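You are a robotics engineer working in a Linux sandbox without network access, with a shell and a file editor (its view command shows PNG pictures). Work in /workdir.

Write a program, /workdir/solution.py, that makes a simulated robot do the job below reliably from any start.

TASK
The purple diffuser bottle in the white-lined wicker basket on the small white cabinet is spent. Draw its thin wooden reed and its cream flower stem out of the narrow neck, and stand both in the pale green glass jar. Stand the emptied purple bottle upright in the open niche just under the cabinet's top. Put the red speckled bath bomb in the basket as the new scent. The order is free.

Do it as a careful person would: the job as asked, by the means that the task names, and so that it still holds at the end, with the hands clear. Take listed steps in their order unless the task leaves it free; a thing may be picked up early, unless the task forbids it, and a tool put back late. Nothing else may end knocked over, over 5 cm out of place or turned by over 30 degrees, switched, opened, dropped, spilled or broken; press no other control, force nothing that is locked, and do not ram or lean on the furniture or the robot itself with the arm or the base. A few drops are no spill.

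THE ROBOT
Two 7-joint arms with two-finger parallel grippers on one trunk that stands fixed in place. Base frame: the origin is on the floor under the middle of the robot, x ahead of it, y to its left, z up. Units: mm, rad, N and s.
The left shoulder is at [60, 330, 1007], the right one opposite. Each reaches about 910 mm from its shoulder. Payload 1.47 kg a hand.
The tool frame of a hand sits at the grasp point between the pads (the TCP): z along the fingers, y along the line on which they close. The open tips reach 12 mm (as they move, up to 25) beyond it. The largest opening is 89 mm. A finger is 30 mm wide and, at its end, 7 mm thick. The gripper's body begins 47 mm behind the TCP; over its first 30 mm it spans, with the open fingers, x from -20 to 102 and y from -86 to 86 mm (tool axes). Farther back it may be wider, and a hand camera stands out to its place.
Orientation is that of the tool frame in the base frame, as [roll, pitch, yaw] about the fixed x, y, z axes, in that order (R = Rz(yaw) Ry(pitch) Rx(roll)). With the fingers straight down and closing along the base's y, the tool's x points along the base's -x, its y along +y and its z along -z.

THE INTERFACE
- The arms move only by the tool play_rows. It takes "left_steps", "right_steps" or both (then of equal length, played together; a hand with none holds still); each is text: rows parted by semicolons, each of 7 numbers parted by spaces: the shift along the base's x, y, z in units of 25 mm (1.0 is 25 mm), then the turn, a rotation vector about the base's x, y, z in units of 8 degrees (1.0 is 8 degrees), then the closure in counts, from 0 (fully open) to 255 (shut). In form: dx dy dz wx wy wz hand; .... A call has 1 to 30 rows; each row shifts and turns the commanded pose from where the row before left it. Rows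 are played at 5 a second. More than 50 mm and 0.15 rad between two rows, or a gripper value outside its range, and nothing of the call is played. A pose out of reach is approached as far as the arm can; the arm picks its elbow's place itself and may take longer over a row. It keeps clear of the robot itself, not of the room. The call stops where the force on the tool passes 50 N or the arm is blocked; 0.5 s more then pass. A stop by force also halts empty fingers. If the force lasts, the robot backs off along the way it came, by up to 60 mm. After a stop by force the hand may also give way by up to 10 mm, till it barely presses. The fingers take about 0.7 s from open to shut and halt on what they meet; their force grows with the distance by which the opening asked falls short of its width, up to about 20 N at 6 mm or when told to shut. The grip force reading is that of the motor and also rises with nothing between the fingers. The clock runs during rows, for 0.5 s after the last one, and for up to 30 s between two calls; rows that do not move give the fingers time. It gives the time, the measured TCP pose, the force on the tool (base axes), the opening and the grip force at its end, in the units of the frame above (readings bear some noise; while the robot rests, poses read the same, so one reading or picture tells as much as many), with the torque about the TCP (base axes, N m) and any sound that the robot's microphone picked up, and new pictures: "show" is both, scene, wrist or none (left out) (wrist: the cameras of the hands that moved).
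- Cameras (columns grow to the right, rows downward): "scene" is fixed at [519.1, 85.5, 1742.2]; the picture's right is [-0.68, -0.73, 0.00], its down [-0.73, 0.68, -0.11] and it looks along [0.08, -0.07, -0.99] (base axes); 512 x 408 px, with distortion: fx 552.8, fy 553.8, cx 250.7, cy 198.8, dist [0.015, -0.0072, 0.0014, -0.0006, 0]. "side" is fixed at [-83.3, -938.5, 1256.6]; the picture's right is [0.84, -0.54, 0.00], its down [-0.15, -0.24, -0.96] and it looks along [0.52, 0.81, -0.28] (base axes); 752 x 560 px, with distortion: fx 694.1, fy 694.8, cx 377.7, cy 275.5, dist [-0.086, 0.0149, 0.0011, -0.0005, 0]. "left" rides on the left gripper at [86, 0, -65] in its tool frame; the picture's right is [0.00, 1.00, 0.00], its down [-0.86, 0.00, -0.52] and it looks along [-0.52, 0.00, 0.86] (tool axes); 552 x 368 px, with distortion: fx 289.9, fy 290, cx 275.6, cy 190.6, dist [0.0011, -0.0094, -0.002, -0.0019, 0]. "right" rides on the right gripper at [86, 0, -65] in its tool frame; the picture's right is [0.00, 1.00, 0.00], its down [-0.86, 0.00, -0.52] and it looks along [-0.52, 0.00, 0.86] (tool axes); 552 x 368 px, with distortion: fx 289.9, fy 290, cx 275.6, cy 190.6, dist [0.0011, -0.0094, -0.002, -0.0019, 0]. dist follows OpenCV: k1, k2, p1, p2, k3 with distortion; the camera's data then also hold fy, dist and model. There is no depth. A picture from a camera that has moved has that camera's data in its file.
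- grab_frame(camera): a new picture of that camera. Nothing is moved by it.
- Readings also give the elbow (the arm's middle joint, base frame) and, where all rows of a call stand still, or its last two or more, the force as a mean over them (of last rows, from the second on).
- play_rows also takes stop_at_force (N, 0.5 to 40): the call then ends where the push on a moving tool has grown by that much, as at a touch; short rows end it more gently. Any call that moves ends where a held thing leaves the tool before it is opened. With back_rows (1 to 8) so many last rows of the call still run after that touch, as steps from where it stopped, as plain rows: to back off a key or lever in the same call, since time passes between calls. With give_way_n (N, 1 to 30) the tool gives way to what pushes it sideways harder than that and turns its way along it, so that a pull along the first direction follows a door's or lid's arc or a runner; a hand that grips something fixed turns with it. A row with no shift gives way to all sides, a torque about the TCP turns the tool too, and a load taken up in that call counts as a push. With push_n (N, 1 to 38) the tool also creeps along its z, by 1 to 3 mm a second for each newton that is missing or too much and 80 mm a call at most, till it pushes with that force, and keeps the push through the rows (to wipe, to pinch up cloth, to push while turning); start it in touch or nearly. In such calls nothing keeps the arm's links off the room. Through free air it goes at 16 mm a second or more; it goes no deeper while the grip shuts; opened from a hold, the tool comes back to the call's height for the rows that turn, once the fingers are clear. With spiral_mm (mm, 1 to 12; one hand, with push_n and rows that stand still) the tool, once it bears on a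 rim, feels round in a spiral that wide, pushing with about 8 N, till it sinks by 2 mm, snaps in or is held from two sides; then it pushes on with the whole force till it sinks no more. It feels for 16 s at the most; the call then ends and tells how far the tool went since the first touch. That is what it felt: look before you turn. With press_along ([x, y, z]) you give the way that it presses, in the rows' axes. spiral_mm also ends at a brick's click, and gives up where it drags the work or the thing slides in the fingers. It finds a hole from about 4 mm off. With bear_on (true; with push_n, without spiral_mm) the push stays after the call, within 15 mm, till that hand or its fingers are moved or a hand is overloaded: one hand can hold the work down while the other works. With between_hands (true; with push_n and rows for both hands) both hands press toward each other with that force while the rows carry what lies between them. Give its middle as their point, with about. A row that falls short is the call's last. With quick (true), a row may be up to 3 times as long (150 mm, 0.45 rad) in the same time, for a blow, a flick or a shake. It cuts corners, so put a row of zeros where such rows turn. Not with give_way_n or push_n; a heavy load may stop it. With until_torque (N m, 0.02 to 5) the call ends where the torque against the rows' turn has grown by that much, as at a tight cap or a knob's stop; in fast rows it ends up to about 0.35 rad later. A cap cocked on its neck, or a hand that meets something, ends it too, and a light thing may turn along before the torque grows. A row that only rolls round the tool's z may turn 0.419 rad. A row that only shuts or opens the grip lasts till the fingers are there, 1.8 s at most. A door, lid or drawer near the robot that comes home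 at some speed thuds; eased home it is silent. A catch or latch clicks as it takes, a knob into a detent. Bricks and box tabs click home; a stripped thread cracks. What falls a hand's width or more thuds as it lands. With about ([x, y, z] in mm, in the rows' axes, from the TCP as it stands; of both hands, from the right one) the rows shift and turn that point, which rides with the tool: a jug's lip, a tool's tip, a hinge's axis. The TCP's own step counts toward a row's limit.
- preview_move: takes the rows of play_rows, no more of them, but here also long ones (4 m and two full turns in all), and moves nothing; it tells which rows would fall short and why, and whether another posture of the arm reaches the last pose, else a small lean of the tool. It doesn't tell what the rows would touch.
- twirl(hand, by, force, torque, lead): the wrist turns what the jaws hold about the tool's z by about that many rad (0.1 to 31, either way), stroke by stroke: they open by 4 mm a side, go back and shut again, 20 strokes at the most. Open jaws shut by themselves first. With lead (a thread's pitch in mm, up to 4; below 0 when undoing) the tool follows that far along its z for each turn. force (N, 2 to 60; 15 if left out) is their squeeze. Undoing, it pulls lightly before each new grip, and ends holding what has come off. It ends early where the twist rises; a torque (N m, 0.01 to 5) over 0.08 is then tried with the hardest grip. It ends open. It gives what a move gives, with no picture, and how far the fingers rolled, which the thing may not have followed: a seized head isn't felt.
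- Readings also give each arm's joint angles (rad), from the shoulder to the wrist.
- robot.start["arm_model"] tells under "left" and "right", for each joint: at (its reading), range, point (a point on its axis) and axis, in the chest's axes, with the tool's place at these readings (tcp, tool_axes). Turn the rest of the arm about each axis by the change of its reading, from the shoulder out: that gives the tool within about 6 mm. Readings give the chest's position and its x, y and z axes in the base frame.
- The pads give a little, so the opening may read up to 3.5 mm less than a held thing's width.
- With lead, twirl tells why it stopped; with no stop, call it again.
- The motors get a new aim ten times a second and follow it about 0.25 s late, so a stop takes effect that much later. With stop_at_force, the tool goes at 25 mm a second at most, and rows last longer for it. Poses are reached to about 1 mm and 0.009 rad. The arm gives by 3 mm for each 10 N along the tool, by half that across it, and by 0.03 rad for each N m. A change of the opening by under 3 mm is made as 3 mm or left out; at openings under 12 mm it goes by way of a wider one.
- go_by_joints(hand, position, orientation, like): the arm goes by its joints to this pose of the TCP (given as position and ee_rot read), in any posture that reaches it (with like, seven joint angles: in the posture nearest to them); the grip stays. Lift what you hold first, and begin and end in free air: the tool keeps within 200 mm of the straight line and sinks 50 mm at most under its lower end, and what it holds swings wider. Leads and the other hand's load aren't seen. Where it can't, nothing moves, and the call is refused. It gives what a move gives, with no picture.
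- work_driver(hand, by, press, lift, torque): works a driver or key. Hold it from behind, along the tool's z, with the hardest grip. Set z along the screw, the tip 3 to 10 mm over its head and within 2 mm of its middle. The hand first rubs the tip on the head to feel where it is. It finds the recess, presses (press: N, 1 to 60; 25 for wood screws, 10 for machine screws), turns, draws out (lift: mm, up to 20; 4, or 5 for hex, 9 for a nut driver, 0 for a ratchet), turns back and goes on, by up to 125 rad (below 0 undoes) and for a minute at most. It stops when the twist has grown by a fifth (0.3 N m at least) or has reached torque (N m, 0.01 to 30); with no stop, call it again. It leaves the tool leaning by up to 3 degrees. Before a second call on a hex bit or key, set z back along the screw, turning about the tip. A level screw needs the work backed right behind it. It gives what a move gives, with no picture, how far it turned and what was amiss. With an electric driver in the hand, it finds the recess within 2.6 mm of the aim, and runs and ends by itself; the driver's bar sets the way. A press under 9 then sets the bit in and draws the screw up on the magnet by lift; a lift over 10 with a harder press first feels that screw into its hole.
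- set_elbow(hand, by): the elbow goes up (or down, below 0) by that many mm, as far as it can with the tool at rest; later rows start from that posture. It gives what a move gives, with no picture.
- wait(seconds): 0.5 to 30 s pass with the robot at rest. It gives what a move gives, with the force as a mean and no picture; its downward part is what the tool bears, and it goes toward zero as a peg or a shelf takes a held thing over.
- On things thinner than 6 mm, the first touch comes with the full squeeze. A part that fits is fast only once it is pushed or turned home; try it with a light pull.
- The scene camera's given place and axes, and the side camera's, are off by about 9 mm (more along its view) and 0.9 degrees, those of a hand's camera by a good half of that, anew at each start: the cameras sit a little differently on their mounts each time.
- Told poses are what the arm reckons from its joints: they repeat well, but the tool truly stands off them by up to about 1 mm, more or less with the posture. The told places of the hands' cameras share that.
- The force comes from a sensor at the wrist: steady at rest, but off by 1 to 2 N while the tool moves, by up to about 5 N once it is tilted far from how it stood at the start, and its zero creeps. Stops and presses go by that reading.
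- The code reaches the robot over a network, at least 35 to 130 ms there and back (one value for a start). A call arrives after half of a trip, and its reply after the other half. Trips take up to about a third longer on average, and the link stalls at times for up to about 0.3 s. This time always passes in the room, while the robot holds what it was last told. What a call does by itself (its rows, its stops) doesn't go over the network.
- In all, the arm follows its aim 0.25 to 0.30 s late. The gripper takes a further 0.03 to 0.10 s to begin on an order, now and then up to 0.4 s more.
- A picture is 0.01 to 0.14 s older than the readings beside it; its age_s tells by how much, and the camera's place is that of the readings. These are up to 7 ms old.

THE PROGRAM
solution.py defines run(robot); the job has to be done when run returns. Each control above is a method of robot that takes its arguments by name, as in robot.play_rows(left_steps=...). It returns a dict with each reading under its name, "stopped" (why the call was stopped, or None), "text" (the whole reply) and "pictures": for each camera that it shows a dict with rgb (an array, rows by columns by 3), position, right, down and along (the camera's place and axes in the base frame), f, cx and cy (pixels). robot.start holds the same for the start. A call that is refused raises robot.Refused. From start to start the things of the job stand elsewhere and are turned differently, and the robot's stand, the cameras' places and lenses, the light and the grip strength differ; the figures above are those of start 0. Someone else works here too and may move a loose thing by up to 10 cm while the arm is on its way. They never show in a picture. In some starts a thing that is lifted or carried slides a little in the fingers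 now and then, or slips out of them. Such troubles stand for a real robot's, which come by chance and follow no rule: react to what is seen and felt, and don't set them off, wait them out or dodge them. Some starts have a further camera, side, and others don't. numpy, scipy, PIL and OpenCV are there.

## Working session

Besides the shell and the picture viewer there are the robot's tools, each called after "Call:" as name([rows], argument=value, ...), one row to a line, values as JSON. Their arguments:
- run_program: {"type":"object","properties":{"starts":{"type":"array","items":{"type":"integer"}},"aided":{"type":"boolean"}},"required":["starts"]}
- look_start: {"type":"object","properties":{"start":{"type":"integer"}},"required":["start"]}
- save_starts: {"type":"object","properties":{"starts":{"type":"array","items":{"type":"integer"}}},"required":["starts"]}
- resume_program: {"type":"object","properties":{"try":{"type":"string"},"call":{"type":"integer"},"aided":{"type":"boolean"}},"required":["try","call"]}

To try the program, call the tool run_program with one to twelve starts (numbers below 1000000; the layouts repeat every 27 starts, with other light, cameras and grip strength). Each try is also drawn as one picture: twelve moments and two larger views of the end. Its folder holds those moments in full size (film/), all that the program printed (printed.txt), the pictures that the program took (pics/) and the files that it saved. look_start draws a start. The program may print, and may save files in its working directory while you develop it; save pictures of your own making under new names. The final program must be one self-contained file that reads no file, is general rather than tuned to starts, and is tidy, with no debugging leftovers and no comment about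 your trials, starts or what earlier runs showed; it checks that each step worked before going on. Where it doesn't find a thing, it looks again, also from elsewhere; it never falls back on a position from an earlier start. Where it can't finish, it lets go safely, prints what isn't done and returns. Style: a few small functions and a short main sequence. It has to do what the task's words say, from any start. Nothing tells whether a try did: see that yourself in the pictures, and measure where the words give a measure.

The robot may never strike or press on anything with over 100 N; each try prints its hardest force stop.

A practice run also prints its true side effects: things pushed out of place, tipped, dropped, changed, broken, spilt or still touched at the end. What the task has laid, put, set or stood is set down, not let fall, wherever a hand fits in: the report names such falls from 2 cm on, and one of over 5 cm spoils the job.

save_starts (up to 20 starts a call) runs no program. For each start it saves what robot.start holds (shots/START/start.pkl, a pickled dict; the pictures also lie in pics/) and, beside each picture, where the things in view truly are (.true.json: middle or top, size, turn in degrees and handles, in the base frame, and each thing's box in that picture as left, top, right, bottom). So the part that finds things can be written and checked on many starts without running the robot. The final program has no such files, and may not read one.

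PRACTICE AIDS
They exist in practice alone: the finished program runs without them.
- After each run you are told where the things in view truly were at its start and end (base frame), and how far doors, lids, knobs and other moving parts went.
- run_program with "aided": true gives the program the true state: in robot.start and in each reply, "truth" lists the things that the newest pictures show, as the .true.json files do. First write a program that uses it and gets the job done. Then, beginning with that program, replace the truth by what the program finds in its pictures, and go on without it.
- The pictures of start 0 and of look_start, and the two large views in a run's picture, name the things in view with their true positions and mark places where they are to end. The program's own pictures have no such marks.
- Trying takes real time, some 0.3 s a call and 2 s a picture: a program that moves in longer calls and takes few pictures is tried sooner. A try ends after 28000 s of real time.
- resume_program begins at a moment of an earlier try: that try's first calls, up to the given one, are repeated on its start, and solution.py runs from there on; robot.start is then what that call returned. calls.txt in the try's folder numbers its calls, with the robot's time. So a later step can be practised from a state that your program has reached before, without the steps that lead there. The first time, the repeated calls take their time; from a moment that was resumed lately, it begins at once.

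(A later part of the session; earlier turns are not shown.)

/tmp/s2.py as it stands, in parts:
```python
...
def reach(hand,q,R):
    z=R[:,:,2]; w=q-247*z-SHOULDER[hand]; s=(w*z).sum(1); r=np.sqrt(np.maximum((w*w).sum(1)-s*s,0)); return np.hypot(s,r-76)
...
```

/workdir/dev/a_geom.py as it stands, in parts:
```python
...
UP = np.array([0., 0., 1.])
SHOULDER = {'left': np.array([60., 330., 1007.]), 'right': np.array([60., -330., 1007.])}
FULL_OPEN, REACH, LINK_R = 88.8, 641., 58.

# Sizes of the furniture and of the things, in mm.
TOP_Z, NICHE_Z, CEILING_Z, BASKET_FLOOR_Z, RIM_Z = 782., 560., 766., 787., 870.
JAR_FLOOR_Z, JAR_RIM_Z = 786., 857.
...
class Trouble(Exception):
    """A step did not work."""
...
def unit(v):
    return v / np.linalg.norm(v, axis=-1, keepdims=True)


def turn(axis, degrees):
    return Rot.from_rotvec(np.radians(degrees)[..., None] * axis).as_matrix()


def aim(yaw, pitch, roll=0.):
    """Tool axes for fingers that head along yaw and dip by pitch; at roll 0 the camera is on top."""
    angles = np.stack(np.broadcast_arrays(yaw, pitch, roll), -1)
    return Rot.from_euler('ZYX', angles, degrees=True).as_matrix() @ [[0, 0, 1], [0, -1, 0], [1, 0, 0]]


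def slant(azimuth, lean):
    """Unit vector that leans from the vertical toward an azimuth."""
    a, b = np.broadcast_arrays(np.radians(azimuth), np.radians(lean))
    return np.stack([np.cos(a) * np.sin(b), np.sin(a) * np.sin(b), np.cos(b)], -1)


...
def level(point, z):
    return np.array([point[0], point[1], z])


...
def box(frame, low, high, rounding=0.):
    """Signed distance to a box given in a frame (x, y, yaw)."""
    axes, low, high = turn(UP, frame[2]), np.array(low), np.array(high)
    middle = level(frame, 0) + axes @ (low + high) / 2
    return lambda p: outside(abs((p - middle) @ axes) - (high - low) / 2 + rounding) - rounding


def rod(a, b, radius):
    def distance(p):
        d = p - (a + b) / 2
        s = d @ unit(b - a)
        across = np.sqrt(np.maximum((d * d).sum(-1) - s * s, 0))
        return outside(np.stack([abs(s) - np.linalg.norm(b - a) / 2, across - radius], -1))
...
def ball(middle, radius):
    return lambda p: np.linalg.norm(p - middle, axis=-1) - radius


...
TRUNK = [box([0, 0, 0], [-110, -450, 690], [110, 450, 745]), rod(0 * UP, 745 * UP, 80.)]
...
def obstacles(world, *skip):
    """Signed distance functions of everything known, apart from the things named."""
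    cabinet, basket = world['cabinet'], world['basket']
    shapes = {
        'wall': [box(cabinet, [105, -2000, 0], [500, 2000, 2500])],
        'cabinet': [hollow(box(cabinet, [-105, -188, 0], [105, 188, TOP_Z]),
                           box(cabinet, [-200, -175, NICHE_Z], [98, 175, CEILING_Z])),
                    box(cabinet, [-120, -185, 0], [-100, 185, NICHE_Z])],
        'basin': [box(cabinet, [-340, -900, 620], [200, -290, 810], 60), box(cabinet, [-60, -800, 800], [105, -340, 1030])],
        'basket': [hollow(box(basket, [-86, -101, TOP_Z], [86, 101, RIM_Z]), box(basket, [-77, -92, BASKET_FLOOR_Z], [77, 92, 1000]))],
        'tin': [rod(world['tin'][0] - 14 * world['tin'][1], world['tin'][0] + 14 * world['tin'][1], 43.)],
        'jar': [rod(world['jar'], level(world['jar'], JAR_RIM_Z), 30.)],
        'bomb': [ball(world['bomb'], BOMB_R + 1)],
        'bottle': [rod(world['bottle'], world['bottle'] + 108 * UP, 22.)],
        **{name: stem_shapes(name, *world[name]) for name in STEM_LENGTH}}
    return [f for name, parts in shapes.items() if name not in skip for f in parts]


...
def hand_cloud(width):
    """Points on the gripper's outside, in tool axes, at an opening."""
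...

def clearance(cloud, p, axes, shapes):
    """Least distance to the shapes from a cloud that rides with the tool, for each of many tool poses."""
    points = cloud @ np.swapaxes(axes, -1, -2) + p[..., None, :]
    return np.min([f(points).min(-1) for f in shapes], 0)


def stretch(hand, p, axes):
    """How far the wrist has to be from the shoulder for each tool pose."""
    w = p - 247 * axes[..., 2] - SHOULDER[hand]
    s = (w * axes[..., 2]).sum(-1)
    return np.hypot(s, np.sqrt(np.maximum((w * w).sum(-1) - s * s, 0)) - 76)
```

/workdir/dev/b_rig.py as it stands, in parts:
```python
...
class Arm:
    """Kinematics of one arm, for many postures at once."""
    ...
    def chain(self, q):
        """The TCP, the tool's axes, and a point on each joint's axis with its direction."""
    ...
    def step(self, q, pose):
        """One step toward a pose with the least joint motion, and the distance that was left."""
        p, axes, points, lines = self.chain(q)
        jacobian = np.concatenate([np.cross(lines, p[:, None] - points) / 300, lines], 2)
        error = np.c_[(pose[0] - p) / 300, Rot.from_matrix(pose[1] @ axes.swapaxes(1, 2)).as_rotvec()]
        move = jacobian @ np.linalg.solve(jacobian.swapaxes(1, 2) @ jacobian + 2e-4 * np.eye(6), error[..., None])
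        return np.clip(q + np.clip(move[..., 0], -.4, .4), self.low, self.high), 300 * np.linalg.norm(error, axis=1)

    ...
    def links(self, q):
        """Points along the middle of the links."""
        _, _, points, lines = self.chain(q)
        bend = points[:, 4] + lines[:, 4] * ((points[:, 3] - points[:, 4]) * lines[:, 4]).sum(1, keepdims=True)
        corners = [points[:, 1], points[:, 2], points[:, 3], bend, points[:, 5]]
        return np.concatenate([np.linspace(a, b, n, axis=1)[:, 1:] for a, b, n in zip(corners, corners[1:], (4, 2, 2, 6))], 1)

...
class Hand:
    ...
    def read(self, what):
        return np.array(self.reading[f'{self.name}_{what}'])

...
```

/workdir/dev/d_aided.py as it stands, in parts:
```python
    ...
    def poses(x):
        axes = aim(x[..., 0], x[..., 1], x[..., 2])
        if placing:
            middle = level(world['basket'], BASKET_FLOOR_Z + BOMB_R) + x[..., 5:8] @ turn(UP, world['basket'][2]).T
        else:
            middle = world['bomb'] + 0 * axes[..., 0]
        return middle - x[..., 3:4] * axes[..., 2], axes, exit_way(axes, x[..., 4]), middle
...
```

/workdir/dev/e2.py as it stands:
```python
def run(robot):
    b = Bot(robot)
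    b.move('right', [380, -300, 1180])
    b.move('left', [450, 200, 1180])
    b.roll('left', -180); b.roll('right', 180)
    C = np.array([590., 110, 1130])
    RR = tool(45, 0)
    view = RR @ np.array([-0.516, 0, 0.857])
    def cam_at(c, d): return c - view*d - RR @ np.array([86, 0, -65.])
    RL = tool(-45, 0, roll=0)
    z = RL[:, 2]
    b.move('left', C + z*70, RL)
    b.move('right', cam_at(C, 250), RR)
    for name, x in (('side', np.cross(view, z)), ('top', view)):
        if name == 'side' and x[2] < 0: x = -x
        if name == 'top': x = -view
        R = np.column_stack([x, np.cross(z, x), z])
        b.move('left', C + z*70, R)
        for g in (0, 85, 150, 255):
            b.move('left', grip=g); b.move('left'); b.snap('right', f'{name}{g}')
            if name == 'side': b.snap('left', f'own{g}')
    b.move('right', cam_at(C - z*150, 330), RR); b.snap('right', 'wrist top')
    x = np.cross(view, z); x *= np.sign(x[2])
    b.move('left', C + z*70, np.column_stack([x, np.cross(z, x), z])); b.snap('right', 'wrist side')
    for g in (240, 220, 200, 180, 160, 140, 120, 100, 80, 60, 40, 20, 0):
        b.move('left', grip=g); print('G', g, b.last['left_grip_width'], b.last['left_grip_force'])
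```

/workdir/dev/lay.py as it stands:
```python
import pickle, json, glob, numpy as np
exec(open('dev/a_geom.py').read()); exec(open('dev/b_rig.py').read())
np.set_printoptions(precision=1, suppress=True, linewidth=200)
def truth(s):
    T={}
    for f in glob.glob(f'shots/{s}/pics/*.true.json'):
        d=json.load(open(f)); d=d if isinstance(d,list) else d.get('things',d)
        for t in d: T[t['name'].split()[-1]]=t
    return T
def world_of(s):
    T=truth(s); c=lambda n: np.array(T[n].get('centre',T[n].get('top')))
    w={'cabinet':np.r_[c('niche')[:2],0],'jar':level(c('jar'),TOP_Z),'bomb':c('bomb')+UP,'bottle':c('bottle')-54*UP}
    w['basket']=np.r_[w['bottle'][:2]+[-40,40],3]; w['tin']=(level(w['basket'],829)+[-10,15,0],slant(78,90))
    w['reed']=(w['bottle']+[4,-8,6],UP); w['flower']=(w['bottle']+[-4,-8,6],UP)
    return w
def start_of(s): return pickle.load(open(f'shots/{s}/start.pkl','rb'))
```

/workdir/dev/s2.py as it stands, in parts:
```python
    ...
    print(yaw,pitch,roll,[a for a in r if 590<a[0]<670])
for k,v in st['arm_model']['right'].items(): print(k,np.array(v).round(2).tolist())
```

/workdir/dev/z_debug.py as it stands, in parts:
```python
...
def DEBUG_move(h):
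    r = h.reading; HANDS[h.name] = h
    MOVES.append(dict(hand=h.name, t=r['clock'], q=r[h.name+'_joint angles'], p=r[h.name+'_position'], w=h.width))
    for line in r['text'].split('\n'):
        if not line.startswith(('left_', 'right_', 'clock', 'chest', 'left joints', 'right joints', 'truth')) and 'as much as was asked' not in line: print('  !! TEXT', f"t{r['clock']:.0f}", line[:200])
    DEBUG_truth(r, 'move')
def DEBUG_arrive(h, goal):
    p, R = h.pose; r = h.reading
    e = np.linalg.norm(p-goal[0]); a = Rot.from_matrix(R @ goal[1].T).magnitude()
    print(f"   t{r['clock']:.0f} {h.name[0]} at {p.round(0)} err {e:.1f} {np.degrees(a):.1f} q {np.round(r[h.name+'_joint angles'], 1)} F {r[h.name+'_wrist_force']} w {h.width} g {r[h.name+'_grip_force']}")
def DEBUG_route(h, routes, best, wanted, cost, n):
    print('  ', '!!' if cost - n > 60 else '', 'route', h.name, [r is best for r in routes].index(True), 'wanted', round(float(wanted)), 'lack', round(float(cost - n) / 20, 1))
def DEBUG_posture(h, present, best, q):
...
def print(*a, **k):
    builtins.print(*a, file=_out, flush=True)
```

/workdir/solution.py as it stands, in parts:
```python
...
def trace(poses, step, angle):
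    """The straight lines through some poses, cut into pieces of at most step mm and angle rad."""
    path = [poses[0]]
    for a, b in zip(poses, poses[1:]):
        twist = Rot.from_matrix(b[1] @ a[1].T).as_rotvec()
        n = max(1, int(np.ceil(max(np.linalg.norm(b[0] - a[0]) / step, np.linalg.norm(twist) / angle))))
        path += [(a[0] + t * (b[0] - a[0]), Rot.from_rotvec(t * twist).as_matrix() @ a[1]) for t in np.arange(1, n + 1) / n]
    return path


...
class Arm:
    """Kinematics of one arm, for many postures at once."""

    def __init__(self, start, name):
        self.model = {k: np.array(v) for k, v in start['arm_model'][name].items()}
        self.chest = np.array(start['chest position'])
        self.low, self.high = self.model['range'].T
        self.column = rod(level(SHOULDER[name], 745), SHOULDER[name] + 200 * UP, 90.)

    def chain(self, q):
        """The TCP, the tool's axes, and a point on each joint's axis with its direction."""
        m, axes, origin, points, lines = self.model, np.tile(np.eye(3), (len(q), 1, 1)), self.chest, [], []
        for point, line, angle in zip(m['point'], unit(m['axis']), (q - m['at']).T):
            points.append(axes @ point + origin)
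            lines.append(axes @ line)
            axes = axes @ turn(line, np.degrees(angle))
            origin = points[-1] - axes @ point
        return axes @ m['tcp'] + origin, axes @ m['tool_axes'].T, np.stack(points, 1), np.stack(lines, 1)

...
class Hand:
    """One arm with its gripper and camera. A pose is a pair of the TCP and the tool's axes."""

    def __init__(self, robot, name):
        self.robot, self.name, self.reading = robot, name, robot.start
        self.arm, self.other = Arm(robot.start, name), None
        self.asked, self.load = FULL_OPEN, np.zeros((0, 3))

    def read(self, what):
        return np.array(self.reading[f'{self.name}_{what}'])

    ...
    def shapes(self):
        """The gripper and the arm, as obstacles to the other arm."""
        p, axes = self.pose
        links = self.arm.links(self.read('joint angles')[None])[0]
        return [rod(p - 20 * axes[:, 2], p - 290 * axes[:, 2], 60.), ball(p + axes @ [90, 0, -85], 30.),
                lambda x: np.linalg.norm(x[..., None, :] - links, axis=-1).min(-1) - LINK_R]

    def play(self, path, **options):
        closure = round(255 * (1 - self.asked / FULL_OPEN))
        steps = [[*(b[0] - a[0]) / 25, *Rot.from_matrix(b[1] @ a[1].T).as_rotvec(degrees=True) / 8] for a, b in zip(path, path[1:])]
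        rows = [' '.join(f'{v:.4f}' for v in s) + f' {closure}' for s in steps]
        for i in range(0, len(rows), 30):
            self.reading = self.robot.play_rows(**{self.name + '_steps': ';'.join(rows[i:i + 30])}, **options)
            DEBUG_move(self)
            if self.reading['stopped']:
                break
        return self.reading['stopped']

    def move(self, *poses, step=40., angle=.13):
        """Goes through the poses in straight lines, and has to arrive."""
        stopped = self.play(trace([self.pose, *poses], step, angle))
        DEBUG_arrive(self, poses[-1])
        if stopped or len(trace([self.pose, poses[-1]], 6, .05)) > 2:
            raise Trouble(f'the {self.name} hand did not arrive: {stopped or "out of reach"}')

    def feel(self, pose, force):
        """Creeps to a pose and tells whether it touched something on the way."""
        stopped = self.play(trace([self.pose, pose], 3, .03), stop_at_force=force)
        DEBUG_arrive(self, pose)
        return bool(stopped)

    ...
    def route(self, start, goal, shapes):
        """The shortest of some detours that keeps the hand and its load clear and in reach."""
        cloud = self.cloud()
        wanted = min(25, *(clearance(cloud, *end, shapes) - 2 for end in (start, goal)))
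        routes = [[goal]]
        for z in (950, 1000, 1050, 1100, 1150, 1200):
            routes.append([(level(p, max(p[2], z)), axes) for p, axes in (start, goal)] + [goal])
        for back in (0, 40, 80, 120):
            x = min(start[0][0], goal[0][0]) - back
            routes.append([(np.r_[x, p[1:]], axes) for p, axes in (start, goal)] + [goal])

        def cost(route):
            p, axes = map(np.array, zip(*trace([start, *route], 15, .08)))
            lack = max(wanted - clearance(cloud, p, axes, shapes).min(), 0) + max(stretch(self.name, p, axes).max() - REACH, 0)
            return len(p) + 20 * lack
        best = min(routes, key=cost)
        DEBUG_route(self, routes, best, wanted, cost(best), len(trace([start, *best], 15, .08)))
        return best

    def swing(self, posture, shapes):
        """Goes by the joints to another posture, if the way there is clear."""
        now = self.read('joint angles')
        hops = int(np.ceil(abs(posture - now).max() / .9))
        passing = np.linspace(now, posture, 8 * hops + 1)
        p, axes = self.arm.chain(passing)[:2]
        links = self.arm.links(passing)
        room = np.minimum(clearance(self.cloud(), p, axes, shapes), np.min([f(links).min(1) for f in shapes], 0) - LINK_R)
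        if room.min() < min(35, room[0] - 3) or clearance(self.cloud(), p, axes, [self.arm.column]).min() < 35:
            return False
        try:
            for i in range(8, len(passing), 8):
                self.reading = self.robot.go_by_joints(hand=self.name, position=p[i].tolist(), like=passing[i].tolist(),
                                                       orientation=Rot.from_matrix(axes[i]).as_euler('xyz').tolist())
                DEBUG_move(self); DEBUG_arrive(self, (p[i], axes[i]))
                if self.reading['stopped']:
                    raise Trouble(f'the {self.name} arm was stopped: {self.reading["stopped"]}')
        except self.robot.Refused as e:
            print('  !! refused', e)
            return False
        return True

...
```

```bash
cd /workdir
cat > dev/s3.py <<'E'
exec(open('dev/lay.py').read())
st=start_of(0); A={h:Arm(st,h) for h in ('left','right')}
def swivel(a,q,hand):
    _,_,P,L=a.chain(q); S=SHOULDER[hand]; u=unit(P[:,5]-S); e=P[:,3]-S
    up=unit(UP-u*u[:,2:3]); side=np.cross(up,u)*(1 if hand=='left' else -1)
    return np.degrees(np.arctan2((e*side).sum(1),(e*up).sum(1)))
def sv(a,q):
    p,axes,P,L=a.chain(q); J=np.concatenate([np.cross(L,p[:,None]-P)/300,L],2); return np.linalg.svd(J,compute_uv=False)[:,-1]
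if __name__=='__main__':
  print('sv', sv(A['left'],np.array([[.7,.1,-.1,2.2,-.1,-.1,.1],[.5,.5,0,1.7,-.1,0,.1],[.4,.1,-.1,2,.6,.1,-.6],[.7,-.2,-.4,2.5,.1,-.3,-.2],[-.8,1.3,1.7,2.2,1,-1.1,-1.9],[.2,1.2,.1,.7,.4,.8,-.9]])).round(3).tolist())
  rng=np.random.default_rng(0)
  for s in (15,4,2):
    w=world_of(s); sh=obstacles(w,'bottle','reed','flower')+TRUNK+[box(w['cabinet'],[-240,440,500],[300,1000,1400])]
    b=w['bottle']; print(s)
    from itertools import product
    def view(t,yaw,pitch,d,z): 
        ax=aim(yaw,pitch); return level(t-d*slant(yaw,90),z)-ax@[86,0,-65],ax
    n=level(w['cabinet'],593)
    P=[('left','over',view(b+[0,-50,0],-20,25,280,1190)),('left','preflow',(b+[-105,20,166],aim(-20,35))),('left','flow',(b+[-36,0,166],aim(-20,35))),('left','lift',(b+[-36,0,300],aim(-20,35))),
       ('left','hover',(w['jar']+[-28,15,285],aim(-35,35))),*[('left',f'lean{az}',(w['jar']+[-28,15,150]+60*slant(az,90),turn(slant(az+90,90),28)@aim(-35,35))) for az in (0,90,180,270)],
       ('left','lip',(b+[0,0,105],aim(-20,35))),('left','station',(np.array([500,0,1125.]),aim(-45,35))),
       ('right','over',view(b+[0,-50,0],45,22,310,1190)),('right','jarview',view(w['jar'],62,15,290,1110)),('right','station',(np.array([500,0,1053.]),aim(45,22))),
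       ('right','top',(level(n+[-150,-10,0],950),aim(15,22))),('right','mid',(level(n+[-150,-10,0],780),aim(15,22))),('right','out',(n+[-150,-10,20],aim(15,22))),('right','in',(n+[-45,-10,0],aim(15,22))),
       ('right','bomb',(w['bomb']+[-3,-2,5],aim(30,60))),('right','put',(level(w['basket'],822)+[0,-45,0],aim(25,{15:80,4:62,2:38}[s])))]
    for hand,name,pose in P:
        a=A[hand]; q=rng.uniform([-2.5,.2,-1,1,-2.8,.2,-2.6],[1.5,1.9,2.8,2.8,2.8,1.5,2.6],(500,7))
        for _ in range(25): q,left=a.step(q,pose)
        q=q[(left<.5)&(q[:,1]>0)&(q[:,5]>0)]
        f=swivel(a,q,hand); m=np.minimum(q-a.low,a.high-q).min(1); room=np.min([g(a.links(q)).min(1) for g in sh],0)-LINK_R; v=sv(a,q)
        row=''
        for c in range(0,121,20):
            k=np.where(abs(f-c)<10)[0]
            if not len(k): row+='   --------------   '; continue
            i=k[np.argmin(abs(f[k]-c))]
            bad='m' if m[i]<.25 else 'r' if room[i]<30 else 'v' if v[i]<.1 else ' '
            row+=f' {bad}{q[i,1]:.1f} {q[i,4]:4.1f} {q[i,5]:.1f} {q[i,6]:4.1f} |'
        print(hand[0],f'{name:8s}',row)
E
time python3 dev/s3.py
```

```text
sv [0.047, 0.194, 0.116, 0.092, 0.318, 0.111]
15
l over      m0.9 -1.3 0.2  1.3 | m1.0 -1.5 0.5  1.4 |  1.1 -1.6 0.8  1.4 |  1.3 -1.7 1.1  1.4 |  1.5 -1.8 1.4  1.3 | r1.7 -2.0 1.7  1.2 | m2.0 -2.2 2.1  1.1 |
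l preflow    0.1 -2.4 0.1  2.4 |  0.3 -2.2 0.3  2.0 |  0.6 -2.1 0.6  1.7 | r1.0 -2.1 0.9  1.5 | r1.3 -2.2 1.1  1.3 | r1.7 -2.3 1.4  1.1 | m2.1 -2.5 1.6  0.9 |
l flow      v0.2 -2.5 0.0  2.5 |  0.4 -2.1 0.3  1.9 |  0.7 -2.1 0.5  1.7 | r1.0 -2.1 0.8  1.4 | r1.4 -2.2 1.1  1.3 | r1.7 -2.3 1.3  1.1 | m2.0 -2.5 1.5  0.9 |
l lift      m0.1 -0.7 0.0  0.7 |  0.3 -1.3 0.3  1.1 |  0.6 -1.6 0.6  1.2 | r0.9 -1.7 0.9  1.2 | r1.2 -1.9 1.2  1.1 | r1.5 -2.1 1.4  1.0 | m1.8 -2.3 1.7  0.9 |
l hover     m0.1 -1.0 0.0  0.9 |  0.3 -1.4 0.3  1.2 |  0.7 -1.6 0.6  1.2 | r0.9 -1.8 0.8  1.2 | r1.3 -1.9 1.1  1.1 | r1.6 -2.1 1.4  1.0 | m1.9 -2.3 1.7  0.9 |
l lean0      0.2  0.6 0.3 -0.4 |  0.4 -0.3 0.3  0.3 |  0.7 -1.0 0.5  0.7 | r1.0 -1.3 0.7  0.9 | r1.3 -1.6 1.0  0.9 | r1.6 -1.7 1.3  0.9 | m1.9 -2.0 1.6  0.8 |
l lean90     0.0  2.7 0.7 -2.5 | m0.3  2.9 0.6 -2.9 | m0.7  3.0 0.5  2.9 | m1.1 -3.0 0.5  2.3 | m1.4 -2.8 0.6  1.8 | r1.8 -2.7 0.7  1.4 | m2.1 -2.7 0.8  1.1 |
l lean180    0.0 -2.6 0.9  2.6 |  0.3 -2.6 1.0  2.3 |  0.7 -2.7 1.2  2.0 | m1.0 -2.8 1.3  1.7 | m1.4 -3.0 1.4  1.4 | m1.6 -3.0 1.4  1.3 | m2.1  3.0 1.4  0.9 |
l lean270    0.2 -1.2 0.5  1.0 |  0.4 -1.4 0.7  1.1 |  0.7 -1.7 1.0  1.1 |  1.0 -1.8 1.3  1.1 |  1.3 -2.1 1.6  1.0 |  1.6 -2.3 1.8  0.8 | m1.9 -2.6 2.0  0.6 |
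l lip       m0.4 -2.8 0.1  2.9 |  0.5 -2.4 0.3  2.1 |  0.7 -2.3 0.5  1.8 | r1.1 -2.3 0.8  1.5 | r1.4 -2.4 1.0  1.3 | r1.7 -2.5 1.2  1.1 | m2.1 -2.6 1.4  0.9 |
l station   m0.3  0.5 0.2 -0.6 |  0.4 -0.6 0.2  0.3 |  0.7 -1.1 0.4  0.6 |  0.9 -1.4 0.7  0.8 | r1.2 -1.6 1.0  0.8 | r1.5 -1.8 1.3  0.7 | r1.8 -2.0 1.6  0.7 |
r over      m0.9  1.4 0.3 -1.6 | m0.9  1.1 0.1 -1.4 | m1.0  0.4 0.0 -0.9 |  1.1 -1.1 0.1  0.2 |  1.4 -1.5 0.4  0.4 |  1.7 -1.6 0.8  0.4 | m2.1 -1.7 1.1  0.4 |
r jarview   m0.5  1.4 1.5 -2.3 |  0.7  1.1 1.0 -2.1 |  0.8  0.9 0.8 -2.0 |  1.1  0.6 0.6 -1.8 |  1.4 -0.1 0.5 -1.3 |  1.7 -0.7 0.7 -0.9 | m2.1 -1.0 0.9 -0.6 |
r station   m0.2  2.5 0.2 -2.6 | m0.3 -3.1 0.1  2.7 |  0.6 -2.5 0.2  1.9 |  1.0 -2.2 0.4  1.4 |  1.3 -2.2 0.7  1.1 |  1.7 -2.2 1.0  0.9 | m2.0 -2.3 1.2  0.7 |
r top        0.1 -1.9 0.7  2.4 |  0.4 -2.0 1.0  2.3 |  0.7 -2.1 1.3  2.1 |  1.0 -2.3 1.6  2.0 |  1.3 -2.5 1.8  1.8 |  1.7 -2.8 1.9  1.5 | m2.0 -3.1 2.0  1.3 |
r mid       m0.5 -2.2 1.0  2.8 |  0.6 -2.3 1.2  2.6 |  0.9 -2.4 1.4  2.4 |  1.2 -2.6 1.6  2.2 | m1.5 -2.9 1.7  2.0 | m1.9  3.1 1.8  1.6 | m2.1  3.0 1.8  1.5 |
r out       m1.1 -2.3 1.1  3.0 | m1.1 -2.4 1.3  2.9 |  1.3 -2.7 1.5  2.6 | m1.5 -2.9 1.6  2.4 | m1.8  3.1 1.6  2.0 | m2.0  2.9 1.6  1.8 |   --------------   
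r in        m1.2 -2.4 1.0  3.0 |  1.2 -2.6 1.1  2.7 |  1.4 -2.8 1.3  2.5 | m1.6 -3.0 1.3  2.3 | m1.8  3.1 1.3  2.0 | m2.1  2.9 1.3  1.8 |   --------------   
r bomb       0.5  0.4 0.1 -0.5 | r0.6 -1.0 0.2  0.6 | r0.9 -1.4 0.5  0.8 | r1.1 -1.6 0.7  0.8 | r1.4 -1.8 1.0  0.8 | r1.7 -2.0 1.3  0.7 | m2.0 -2.2 1.5  0.6 |
r put        0.7 -0.1 0.7  0.3 |  0.8 -0.5 0.8  0.5 |  0.9 -0.9 1.0  0.7 |  1.1 -1.2 1.2  0.8 | r1.4 -1.5 1.4  0.9 | r1.6 -1.8 1.6  0.8 | m1.9 -2.1 1.8  0.8 |
4
l over      m0.4 -2.0 0.0  1.9 |  0.6 -1.9 0.3  1.7 |  0.8 -1.9 0.6  1.5 |  1.1 -1.9 0.9  1.4 |  1.4 -2.0 1.2  1.3 |  1.7 -2.2 1.5  1.2 | m2.0 -2.3 1.8  1.0 |
l preflow   v0.2 -2.5 0.0  2.5 |  0.4 -2.1 0.2  1.9 |  0.7 -2.1 0.5  1.6 |  1.0 -2.1 0.8  1.4 | r1.3 -2.2 1.0  1.2 | r1.7 -2.3 1.3  1.0 | m2.0 -2.5 1.5  0.8 |
l flow      v0.4 -2.0 0.0  1.9 |  0.5 -1.9 0.2  1.7 |  0.8 -2.0 0.5  1.5 | r1.0 -2.1 0.7  1.3 | r1.3 -2.2 0.9  1.1 | r1.7 -2.3 1.2  1.0 | m2.0 -2.5 1.4  0.8 |
l lift       0.2 -0.3 0.1  0.3 |  0.4 -1.2 0.3  0.9 |  0.6 -1.5 0.5  1.0 | r0.9 -1.7 0.8  1.0 | r1.2 -1.9 1.0  1.0 | r1.5 -2.1 1.3  0.9 | r1.8 -2.3 1.5  0.7 |
l hover     v0.2  0.5 0.0 -0.4 |  0.4 -1.2 0.2  0.9 |  0.7 -1.5 0.4  1.0 |  1.0 -1.7 0.7  1.0 | r1.2 -1.9 0.9  0.9 | r1.5 -2.1 1.2  0.8 | m1.8 -2.3 1.5  0.7 |
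l lean0      0.6  0.6 0.5 -0.4 |  0.7 -0.1 0.5 -0.0 |  0.9 -0.7 0.6  0.3 | r1.1 -1.1 0.7  0.5 | r1.3 -1.4 1.0  0.6 | r1.6 -1.7 1.2  0.6 | r1.8 -1.9 1.4  0.6 |
l lean90     0.3  2.5 0.6 -2.3 |  0.5  2.6 0.4 -2.7 | m0.8  2.8 0.3  3.1 | m1.1 -3.1 0.3  2.3 | r1.5 -2.7 0.3  1.7 | r1.8 -2.5 0.5  1.2 | m2.1 -2.5 0.7  0.9 |
l lean180   m0.3 -2.9 0.7  2.7 | m0.4 -2.9 0.8  2.4 | m0.8 -2.9 0.9  2.0 | m1.1 -2.9 1.0  1.7 | m1.4 -3.0 1.1  1.4 | m1.7 -3.0 1.1  1.1 |   --------------   
l lean270    0.5 -1.0 0.4  0.7 |  0.6 -1.3 0.6  0.8 |  0.8 -1.6 0.9  0.9 |  1.0 -1.8 1.1  0.8 | r1.3 -2.1 1.4  0.7 |  1.6 -2.3 1.6  0.6 | m1.9 -2.6 1.7  0.4 |
l lip        0.7 -2.3 0.0  2.2 |  0.7 -2.1 0.2  1.8 | r0.9 -2.1 0.4  1.6 | r1.2 -2.2 0.6  1.3 | r1.4 -2.3 0.8  1.1 | r1.7 -2.4 1.0  0.9 | m2.0 -2.6 1.2  0.7 |
l station   m0.3  0.5 0.2 -0.6 |  0.4 -0.5 0.2  0.2 |  0.7 -1.2 0.4  0.6 |  1.0 -1.4 0.7  0.8 |  1.2 -1.6 0.9  0.8 | r1.5 -1.8 1.3  0.7 | r1.8 -1.9 1.5  0.7 |
r over      m0.4  1.6 0.5 -1.9 |  0.5  1.4 0.3 -1.9 |  0.7  1.0 0.0 -1.6 |  1.0 -1.2 0.1  0.2 |  1.3 -1.5 0.4  0.3 |  1.7 -1.7 0.7  0.3 | m2.0 -1.8 1.0  0.3 |
r jarview   m0.1  1.5 1.3 -2.3 |  0.3  1.3 1.0 -2.2 |  0.7  1.0 0.7 -2.1 |  1.0  0.5 0.5 -1.8 |  1.4 -0.2 0.4 -1.2 |  1.7 -0.9 0.6 -0.8 | m2.1 -1.2 0.9 -0.6 |
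r station   m0.2  2.5 0.2 -2.6 | m0.3 -3.1 0.1  2.7 |  0.6 -2.4 0.2  1.8 |  1.0 -2.2 0.5  1.3 |  1.3 -2.2 0.7  1.1 |  1.7 -2.2 1.0  0.9 | m2.0 -2.3 1.2  0.7 |
r top        0.1 -2.4 0.5  2.6 |  0.4 -2.3 0.8  2.3 |  0.7 -2.4 1.0  2.1 |  1.0 -2.5 1.2  1.8 |  1.4 -2.6 1.4  1.6 |  1.7 -2.8 1.5  1.4 | m2.1 -3.0 1.6  1.1 |
r mid       m0.5 -2.6 0.9  2.9 |  0.6 -2.6 1.0  2.7 |  0.9 -2.7 1.2  2.4 | m1.2 -2.9 1.3  2.1 | m1.5 -3.0 1.4  1.8 | m1.9  3.1 1.4  1.5 | m2.1  3.0 1.4  1.3 |
r out       m1.0 -2.7 1.1  3.1 | m1.1 -2.8 1.2  2.8 | m1.2 -3.0 1.3  2.6 | m1.6  3.0 1.3  2.2 | m1.7  2.9 1.3  2.0 | m2.0  2.8 1.2  1.7 |   --------------   
r in        m1.2 -2.8 0.9  3.0 | m1.3 -2.9 1.0  2.8 | m1.4 -3.0 1.0  2.5 | m1.6  3.1 1.0  2.2 | m1.8  2.9 1.0  2.0 | m2.1  2.8 0.9  1.7 |   --------------   
r bomb       0.7  0.4 0.3 -0.6 |  0.8 -0.5 0.3  0.1 |  1.0 -1.1 0.5  0.4 |  1.2 -1.4 0.7  0.5 |  1.5 -1.7 1.0  0.5 |  1.7 -1.9 1.2  0.4 | m2.0 -2.2 1.4  0.3 |
r put        0.8 -0.2 0.4  0.3 |  0.9 -0.8 0.5  0.6 |  1.0 -1.2 0.7  0.8 |  1.2 -1.5 0.9  0.8 |  1.4 -1.8 1.1  0.8 |  1.7 -2.0 1.3  0.8 | m1.9 -2.3 1.5  0.7 |
2
l over      v0.2 -2.3 0.0  2.1 |  0.4 -2.0 0.2  1.8 |  0.7 -2.0 0.4  1.5 |  1.0 -2.0 0.7  1.3 |  1.3 -2.1 1.0  1.2 |  1.6 -2.2 1.3  1.0 | m2.0 -2.4 1.5  0.8 |
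l preflow   v0.5  1.9 0.0 -1.7 |  0.6 -1.9 0.1  1.5 |  0.8 -1.9 0.4  1.4 |  1.1 -2.0 0.6  1.2 |  1.4 -2.1 0.8  1.0 |  1.6 -2.3 1.1  0.9 | m2.0 -2.5 1.3  0.7 |
l flow       0.7  1.3 0.0 -1.1 |  0.7 -1.4 0.1  1.1 |  0.9 -1.7 0.3  1.1 |  1.1 -1.9 0.6  1.0 |  1.4 -2.1 0.8  0.9 |  1.6 -2.3 1.0  0.8 | m1.9 -2.4 1.2  0.6 |
l lift       0.5  0.1 0.2 -0.1 |  0.6 -0.8 0.3  0.5 |  0.8 -1.3 0.5  0.7 |  1.0 -1.6 0.7  0.8 |  1.2 -1.8 0.9  0.7 |  1.4 -2.0 1.1  0.7 |  1.7 -2.3 1.3  0.6 |
l hover      0.4  0.2 0.1 -0.3 |  0.5 -0.9 0.2  0.6 |  0.8 -1.3 0.4  0.8 |  1.0 -1.6 0.7  0.8 |  1.2 -1.8 0.9  0.8 |  1.5 -2.1 1.1  0.7 |  1.7 -2.3 1.3  0.6 |
l lean0      0.9  0.4 0.7 -0.3 |  0.9 -0.1 0.7 -0.0 |  1.1 -0.5 0.7  0.2 |  1.2 -0.9 0.9  0.3 |  1.4 -1.3 1.0  0.4 |  1.5 -1.6 1.2  0.4 |  1.7 -1.9 1.3  0.4 |
l lean90     0.5  2.4 0.5 -2.2 |  0.6  2.5 0.3 -2.5 | m0.9  2.7 0.2 -3.0 | m1.2 -3.0 0.1  2.2 |  1.5 -2.6 0.2  1.5 |  1.8 -2.4 0.4  1.1 | m2.1 -2.4 0.6  0.8 |
l lean180   m0.5 -2.9 0.6  2.7 | m0.5 -2.9 0.7  2.4 | m0.8 -2.9 0.8  2.0 | m1.1 -2.9 0.9  1.7 | m1.4 -3.0 0.9  1.4 | m1.8 -3.0 1.0  1.1 |   --------------   
l lean270    0.8 -0.7 0.5  0.4 |  0.8 -1.2 0.6  0.6 |  1.0 -1.5 0.8  0.6 |  1.1 -1.8 1.0  0.6 |  1.3 -2.0 1.2  0.6 |  1.6 -2.3 1.4  0.5 |  1.8 -2.6 1.6  0.3 |
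l lip        0.9  1.4 0.0 -1.2 |  1.0 -1.5 0.1  1.1 |  1.1 -1.7 0.3  1.1 |  1.3 -1.9 0.5  1.0 |  1.5 -2.1 0.7  0.9 |  1.7 -2.3 0.8  0.7 | m1.9 -2.5 1.0  0.6 |
l station   m0.3  0.5 0.2 -0.6 |  0.4 -0.5 0.2  0.2 |  0.7 -1.1 0.4  0.6 |  0.9 -1.4 0.7  0.8 |  1.2 -1.6 1.0  0.8 |  1.5 -1.8 1.3  0.7 |  1.8 -1.9 1.5  0.7 |
r over      m0.1  1.7 0.6 -1.9 |  0.3  1.5 0.3 -1.9 |  0.6  1.0 0.0 -1.6 |  1.0 -1.2 0.1  0.2 |  1.4 -1.6 0.4  0.3 |  1.6 -1.7 0.7  0.3 | m1.9 -1.9 1.0  0.2 |
r jarview    0.2  1.4 1.3 -2.3 |  0.4  1.2 1.0 -2.2 |  0.7  0.9 0.8 -2.0 |  1.0  0.5 0.6 -1.8 |  1.4 -0.2 0.5 -1.3 |  1.7 -0.8 0.7 -0.9 | m2.0 -1.1 0.9 -0.7 |
r station   m0.2  2.5 0.2 -2.6 | m0.3 -3.1 0.1  2.7 |  0.6 -2.4 0.2  1.8 |  1.0 -2.2 0.5  1.3 |  1.3 -2.2 0.7  1.1 |  1.7 -2.2 1.0  0.9 | m2.0 -2.3 1.2  0.7 |
r top        0.4 -2.3 0.4  2.4 |  0.5 -2.3 0.6  2.2 |  0.8 -2.4 0.8  2.0 |  1.0 -2.5 1.0  1.8 |  1.4 -2.6 1.2  1.5 |  1.7 -2.8 1.4  1.3 | m2.0 -3.0 1.4  1.0 |
r mid       m0.7 -2.6 0.7  2.8 |  0.8 -2.6 0.8  2.5 |  1.0 -2.7 1.0  2.3 | m1.2 -2.8 1.1  2.0 | m1.6 -3.0 1.2  1.7 | m1.8 -3.1 1.2  1.6 |   --------------   
r out       m1.2 -2.6 0.8  3.0 |  1.2 -2.8 1.0  2.7 | m1.4 -2.9 1.0  2.5 | m1.5 -3.1 1.1  2.2 | m1.8  3.1 1.1  2.0 | m2.1  2.9 1.0  1.7 |   --------------   
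r in         1.5 -2.7 0.6  2.7 | m1.6 -2.8 0.6  2.6 | m1.6 -2.9 0.7  2.4 | m1.7 -3.1 0.7  2.2 | m1.9  3.0 0.7  1.9 | m2.1  2.9 0.7  1.8 |   --------------   
r bomb       0.9  0.3 0.4 -0.5 |  1.0 -0.4 0.5 -0.1 |  1.1 -0.9 0.6  0.1 |  1.3 -1.3 0.8  0.2 |  1.5 -1.6 0.9  0.3 |  1.7 -1.9 1.1  0.3 | m1.9 -2.1 1.3  0.2 |
r put        1.1 -0.9 0.0  0.9 |  1.2 -1.4 0.2  1.1 |  1.3 -1.7 0.4  1.1 |  1.4 -2.0 0.5  1.0 |  1.6 -2.2 0.7  0.9 |  1.8 -2.4 0.8  0.8 | m2.0 -2.6 0.9  0.6 |
real	0m6.490s
user	0m5.924s
sys	0m0.448s
```

```bash
cd /workdir; cp dev/b_rig.py dev/old_b_rig.py; cat > dev/b_rig.py <<'E'


# ---------------------------------------------------------------- arms and hands

def trace(poses, step, angle):
    """The straight lines through some poses, cut into pieces of at most step mm and angle rad."""
    path = [poses[0]]
    for a, b in zip(poses, poses[1:]):
        twist = Rot.from_matrix(b[1] @ a[1].T).as_rotvec()
        n = max(1, int(np.ceil(max(np.linalg.norm(b[0] - a[0]) / step, np.linalg.norm(twist) / angle))))
        path += [(a[0] + t * (b[0] - a[0]), Rot.from_rotvec(t * twist).as_matrix() @ a[1]) for t in np.arange(1, n + 1) / n]
    return path


def shifted(pose, by):
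    return pose[0] + by, pose[1]


def backed(pose, by):
    return pose[0] - by * pose[1][:, 2], pose[1]


class Arm:
    """Kinematics of one arm, for many postures at once."""

    def __init__(self, start, name):
        self.model = {key: np.array(value) for key, value in start['arm_model'][name].items()}
        self.chest = np.array(start['chest position'])
        self.low, self.high = self.model['range'].T

    def chain(self, q):
        """The TCP, the tool's axes, the Jacobian, and points along the middle of the links."""
        m, axes, origin, points, lines = self.model, np.tile(np.eye(3), (len(q), 1, 1)), self.chest, [], []
        for point, line, angle in zip(m['point'], unit(m['axis']), (q - m['at']).T):
            points.append(axes @ point + origin)
            lines.append(axes @ line)
            axes = axes @ turn(line, np.degrees(angle))
            origin = points[-1] - axes @ point
        p = axes @ m['tcp'] + origin
        jacobian = np.stack([np.c_[np.cross(line, p - point) / 300, line] for point, line in zip(points, lines)], 2)
        bend = points[4] + lines[4] * ((points[3] - points[4]) * lines[4]).sum(1, keepdims=True)
        corners = [*points[1:4], bend, points[5]]
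        links = [np.linspace(a, b, n, axis=1)[:, 1:] for a, b, n in zip(corners, corners[1:], (4, 2, 2, 6))]
        return p, axes @ m['tool_axes'].T, jacobian, np.concatenate(links, 1)

    def step(self, q, pose):
        """One step toward a pose with the least joint motion, as the robot takes it, and the distance that was left."""
        p, axes, jacobian, _ = self.chain(q)
        error = np.c_[(pose[0] - p) / 300, Rot.from_matrix(pose[1] @ axes.swapaxes(1, 2)).as_rotvec()]
        move = jacobian.swapaxes(1, 2) @ np.linalg.solve(jacobian @ jacobian.swapaxes(1, 2) + 2e-4 * np.eye(6), error[..., None])
        return np.clip(q + np.clip(move[..., 0], -.4, .4), self.low, self.high), 300 * np.linalg.norm(error, axis=1)

    def comfort(self, q, shapes):
        """How far postures are from joint limits and obstacles, and how far from singular: 0 at them, 1 well away."""
        _, _, jacobian, links = self.chain(q)
        free = np.minimum(np.minimum(q - self.low, self.high - q).min(1) / .3, (gap(links, shapes) - LINK_R) / 50)
        return free, np.minimum(np.linalg.svd(jacobian, compute_uv=False)[:, -1] / .15, q[:, 1] / .3)

    def follow(self, q, path, shapes):
        """For each posture, the least comfort met up to each pose of a path."""
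        worst = [np.ones(len(q))]
        for pose in path:
            q, left = self.step(self.step(q, pose)[0], pose)
            worst.append(np.min([worst[-1], *self.comfort(q, shapes), 2 - left / 4], 0))
        return np.maximum(worst[1:], 0).T

    def elbow_arc(self, q, pose, shapes):
        """The postures that the arm can take while the tool stays put, in order, and the index of the present one."""
        sides = []
        for way in (-1, 1):
            arc, along = [q], way * np.linalg.svd(self.chain(q[None])[2][0])[2][-1]
            least = min(.4, self.comfort(q[None], shapes)[0][0] - .02)
            while len(arc) < 40:
                spare = np.linalg.svd(self.chain(arc[-1][None])[2][0])[2][-1]
                along = spare * np.sign(spare @ along)
                onward = self.step(arc[-1][None] + .15 * along, pose)[0]
                if self.comfort(onward, shapes)[0][0] < least:
                    break
                arc.append(onward[0])
            sides.append(arc)
        return np.array(sides[0][:0:-1] + sides[1]), len(sides[0]) - 1


class Hand:
    """One arm with its gripper and camera. A pose is a pair of the TCP and the tool's axes."""

    def __init__(self, robot, name):
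        self.robot, self.name, self.reading = robot, name, robot.start
        self.arm, self.other = Arm(robot.start, name), None
        self.asked, self.load = FULL_OPEN, NOTHING

    def read(self, what):
        return np.array(self.reading[f'{self.name}_{what}'])

    @property
    def pose(self):
        return self.read('position'), Rot.from_euler('xyz', self.read('ee_rot')).as_matrix()

    @property
    def width(self):
        return float(self.read('grip_width'))

    def shapes(self):
        """The gripper and the arm, as obstacles to the other arm."""
        p, axes = self.pose
        links = self.arm.chain(self.read('joint angles')[None])[3][0]
        return [rod(p - 20 * axes[:, 2], p - 290 * axes[:, 2], 60.), ball(p + axes @ [90, 0, -85], 30.),
                lambda x: np.linalg.norm(x[..., None, :] - links, axis=-1).min(-1) - LINK_R]

    def play(self, path, **options):
        """Plays a path as rows, and tells why it was stopped, if it was."""
        closure = round(255 * (1 - self.asked / FULL_OPEN))
        steps = [[*(b[0] - a[0]) / 25, *Rot.from_matrix(b[1] @ a[1].T).as_rotvec(degrees=True) / 8] for a, b in zip(path, path[1:])]
        rows = [' '.join(f'{value:.4f}' for value in step) + f' {closure}' for step in steps]
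        for i in range(0, len(rows), 30):
            self.reading = self.robot.play_rows(**{self.name + '_steps': ';'.join(rows[i:i + 30])}, **options)
            DEBUG_move(self)
            if self.reading['stopped']:
                break
        return self.reading['stopped']

    def move(self, *poses, step=30., angle=.12):
        """Goes through the poses in straight lines, and has to arrive."""
        stopped = self.play(trace([self.pose, *poses], step, angle))
        DEBUG_arrive(self, poses[-1])
        if stopped or len(trace([self.pose, poses[-1]], 6, .05)) > 2:
            raise Trouble(f'the {self.name} hand did not arrive: {stopped or "it fell short"}')

    def feel(self, pose, force):
        """Creeps to a pose and tells whether it touched something on the way."""
        stopped = self.play(trace([self.pose, pose], 3, .03), stop_at_force=force)
        DEBUG_arrive(self, pose)
        return bool(stopped)

    def grip(self, width):
        self.asked = width
        self.play([self.pose] * 2)
        return self.width

    def swing(self, posture, pose):
        self.reading = self.robot.go_by_joints(hand=self.name, position=pose[0].tolist(), like=[float(q) for q in posture],
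                                               orientation=Rot.from_matrix(pose[1]).as_euler('xyz').tolist())
        DEBUG_move(self); DEBUG_arrive(self, pose, 'swing')
        if self.reading['stopped']:
            raise Trouble(f'the {self.name} arm was stopped: {self.reading["stopped"]}')

    def route(self, goal, shapes):
        """The shortest of some detours that keeps the hand and its load clear and in reach."""
        start, cloud = self.pose, np.vstack([hand_cloud(max(self.width, self.asked)), self.load])
        wanted = min(25, *(clearance(cloud, *end, shapes) - 2 for end in (start, goal)))
        routes = [[start, goal]]
        for z in (950, 1000, 1050, 1100, 1150, 1200):
            routes.append([start, *[(level(p, max(p[2], z)), axes) for p, axes in (start, goal)], goal])
        for back in (0, 40, 80, 120):
            x = min(start[0][0], goal[0][0]) - back
            routes.append([start, *[(np.r_[x, p[1:]], axes) for p, axes in (start, goal)], goal])

        def cost(route):
            p, axes = map(np.array, zip(*trace(route, 15, .08)))
            lack = max(wanted - clearance(cloud, p, axes, shapes).min(), 0) + max(stretch(self.name, p, axes).max() - REACH, 0)
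            return len(p) + 20 * lack
        best = min(routes, key=cost)
        DEBUG_route(self, routes, best, wanted, cost(best), len(trace(best, 15, .08)))
        return best

    def prepare(self, path, shapes):
        """Puts the elbow where the arm follows a path best, and tells over how many of its poses it does so."""
        shapes = shapes + self.other.shapes() + TRUNK
        pose, now = self.pose, self.read('joint angles')
        comfort = self.arm.follow(now[None], path, shapes)[0]
        if comfort[-1] < .75:
            arc, at = self.arm.elbow_arc(now, pose, shapes)
            options = self.arm.follow(arc, path, shapes)
            best = np.argmax(options.mean(1) + options[:, -1] + (options > .25).mean(1) - .004 * abs(np.arange(len(arc)) - at))
            DEBUG_posture(self, comfort, options[best], at, best, len(arc))
            for i in np.linspace(at, best, int(np.ceil(abs(best - at) / 6)) + 1)[1:]:
                self.swing(arc[round(i)], pose)
            comfort = options[best]
        return (comfort > .25).sum()

    def travel(self, goal, shapes, then=(), step=30.):
        """Goes to a pose round the obstacles, and ends in a posture that suits the poses to follow."""
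        path = trace(self.route(goal, shapes + self.other.shapes()[:2]), step, .12)
        onward = trace([goal, *then], 25, .1)[1:]
        while True:
            good = self.prepare(path + onward, shapes)
            count = len(path) - 1 if good >= len(path) else int(.6 * good)
            if count:
                self.move(*path[1:count + 1], step=45., angle=.145)
            if good == len(path) + len(onward):
                return
            if not count:
                raise Trouble(f'the {self.name} arm has no posture for its way')
            path = path[count:]

    def rest(self, wrist):
        """Takes up the rest pose by the joints, with the wrist bent up or down."""
        side = np.sign(SHOULDER[self.name][1])
        self.swing(REST[wrist], (np.array([430., 240. * side, 1130.]), aim(-25. * side, 30.)))
E
python3 - <<'E'
s=open('dev/a_geom.py').read()
s=s.replace('''def clearance(cloud, p, axes, shapes):''','''def gap(points, shapes):
    return np.min([distance(points).min(-1) for distance in shapes], 0)


def clearance(cloud, p, axes, shapes):''').replace('''    points = cloud @ np.swapaxes(axes, -1, -2) + p[..., None, :]
    return np.min([f(points).min(-1) for f in shapes], 0)''','''    return gap(cloud @ np.swapaxes(axes, -1, -2) + p[..., None, :], shapes)''')
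s=s.replace("FULL_OPEN, REACH, LINK_R = 88.8, 641., 58.\n","FULL_OPEN, REACH, LINK_R = 88.8, 641., 58.\nNOTHING = np.zeros((0, 3))\nREST = {'up': [-1., .8, 1.5, 2.4, 1.2, -.6, -1.6], 'down': [-1., .8, 1.5, 2.4, -1.9, .6, 1.5]}\n")
s=s.replace("""        'cabinet': [hollow""","""        'clothes': [box(cabinet, [-230, 470, 500], [200, 1000, 1350])],
        'cabinet': [hollow""")
open('dev/a_geom.py','w').write(s)
E
cat > dev/s4.py <<'E'
exec(open('dev/lay.py').read())
for s in (0,7,15):
  st=start_of(s)
  for h,side in (('left',1),('right',-1)):
    a=Arm(st,h); pose=(np.array([430.,240*side,1130]),aim(-25*side,30)); Q={}
    for k,q in REST.items():
        q=np.array([q])
        for _ in range(20): q,l=a.step(q,pose)
        Q[k]=q[0]
        if s==0: print(h,k,q.round(2).tolist(),l,a.comfort(q,TRUNK),a.chain(q)[3][0,3])
    q0=np.array(st[h+'_joint angles'])
    for n,(u,v) in dict(start=(q0,Q['up']),flip=(Q['up'],Q['down'])).items():
        if s and n=='flip': continue
        p,ax,_,_=a.chain(np.linspace(u,v,7)); print('  ',s,h,n,p.round().astype(int).tolist())
E
python3 dev/s4.py; python3 - <<'E'
exec(open('/workdir/dev/lay.py').read())
for h in ('left','right'):
    Q=np.array([start_of(s)[h+'_joint angles'] for s in range(27)]); P=np.array([start_of(s)[h+'_position'] for s in range(27)]); print(h,Q.min(0),Q.max(0),P.min(0),P.max(0))
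print({tuple(start_of(s)['chest position']) for s in range(27)})
E
```

```text
left up [[-1.68, 1.03, 2.63, 2.46, 1.9, -0.9, -2.16]] [0.] (array([1.4]), array([2.])) [  60.6  558.4 1197.6]
left down [[-2.22, 1.24, 2.47, 2.76, -1.05, 0.55, 0.49]] [0.] (array([1.3]), array([2.2])) [ -73.9  559.7 1140.5]
   0 left start [[342, 191, 1142], [347, 30, 1084], [373, -70, 979], [414, -102, 927], [467, -60, 959], [493, 65, 1044], [430, 240, 1130]]
   0 left flip [[430, 240, 1130], [484, 250, 1218], [484, 237, 1291], [454, 205, 1314], [424, 178, 1279], [416, 184, 1205], [430, 240, 1130]]
right up [[-1.68, 1.03, 2.63, 2.47, 1.9, -0.9, -2.16]] [0.] (array([1.4]), array([2.])) [  60.8 -558.6 1197.7]
right down [[-2.22, 1.24, 2.47, 2.76, -1.05, 0.55, 0.49]] [0.] (array([1.3]), array([2.1])) [ -73.7 -559.9 1140.8]
   0 right start [[355, -165, 1148], [368, -11, 1070], [393, 79, 973], [434, 103, 936], [483, 53, 972], [498, -73, 1053], [430, -240, 1130]]
   0 right flip [[430, -240, 1130], [484, -250, 1218], [484, -236, 1291], [454, -205, 1314], [424, -178, 1278], [416, -184, 1204], [430, -240, 1130]]
   7 left start [[368, 133, 1179], [379, -24, 1087], [404, -111, 994], [450, -125, 964], [500, -62, 999], [506, 72, 1069], [430, 240, 1130]]
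   7 right start [[355, -166, 1170], [356, -1, 1099], [380, 97, 994], [425, 122, 948], [480, 69, 978], [499, -64, 1055], [430, -240, 1130]]
   15 left start [[359, 155, 1098], [369, 21, 1030], [391, -58, 938], [425, -82, 904], [471, -41, 947], [492, 76, 1039], [430, 240, 1130]]
   15 right start [[374, -117, 1162], [387, 28, 1066], [412, 107, 981], [455, 118, 960], [502, 54, 999], [505, -78, 1069], [430, -240, 1130]]
left [ 0.7 -0.8 -0.8  1.7 -0.5  1.4 -2.7] [ 1.5 -0.3 -0.2  2.1 -0.1  1.8 -2.3] [ 319.3  120.1 1081.3] [ 423.4  279.8 1188.6]
right [ 0.7 -0.6 -0.5  1.7 -0.3  1.4 -2.5] [ 1.2 -0.2 -0.1  2.1 -0.   1.8 -2.4] [ 350.5 -174.6 1090.1] [ 383.1  -79.8 1188. ]
{(-0.0, 0.1, 1006.9), (0.1, 0.1, 1007.1), (-0.1, 0.1, 1007.0), (-0.1, -0.2, 1007.0), (0.1, -0.2, 1007.1), (-0.3, 0.1, 1006.9), (0.0, -0.1, 1007.0), (0.2, -0.2, 1006.9), (-0.1, -0.1, 1007.0), (0.0, -0.1, 1007.2), (0.0, 0.2, 1006.8), (0.1, -0.1, 1007.1), (0.0, 0.0, 1007.0), (0.0, -0.1, 1006.9), (-0.0, 0.0, 1007.1), (0.1, 0.0, 1007.3), (0.0, -0.0, 1007.2), (-0.0, 0.0, 1006.8), (0.0, -0.0, 1006.9), (-0.1, 0.0, 1007.1), (-0.0, 0.1, 1007.1), (-0.0, 0.1, 1007.2), (-0.2, 0.0, 1006.9), (-0.1, 0.0, 1006.9)}
```

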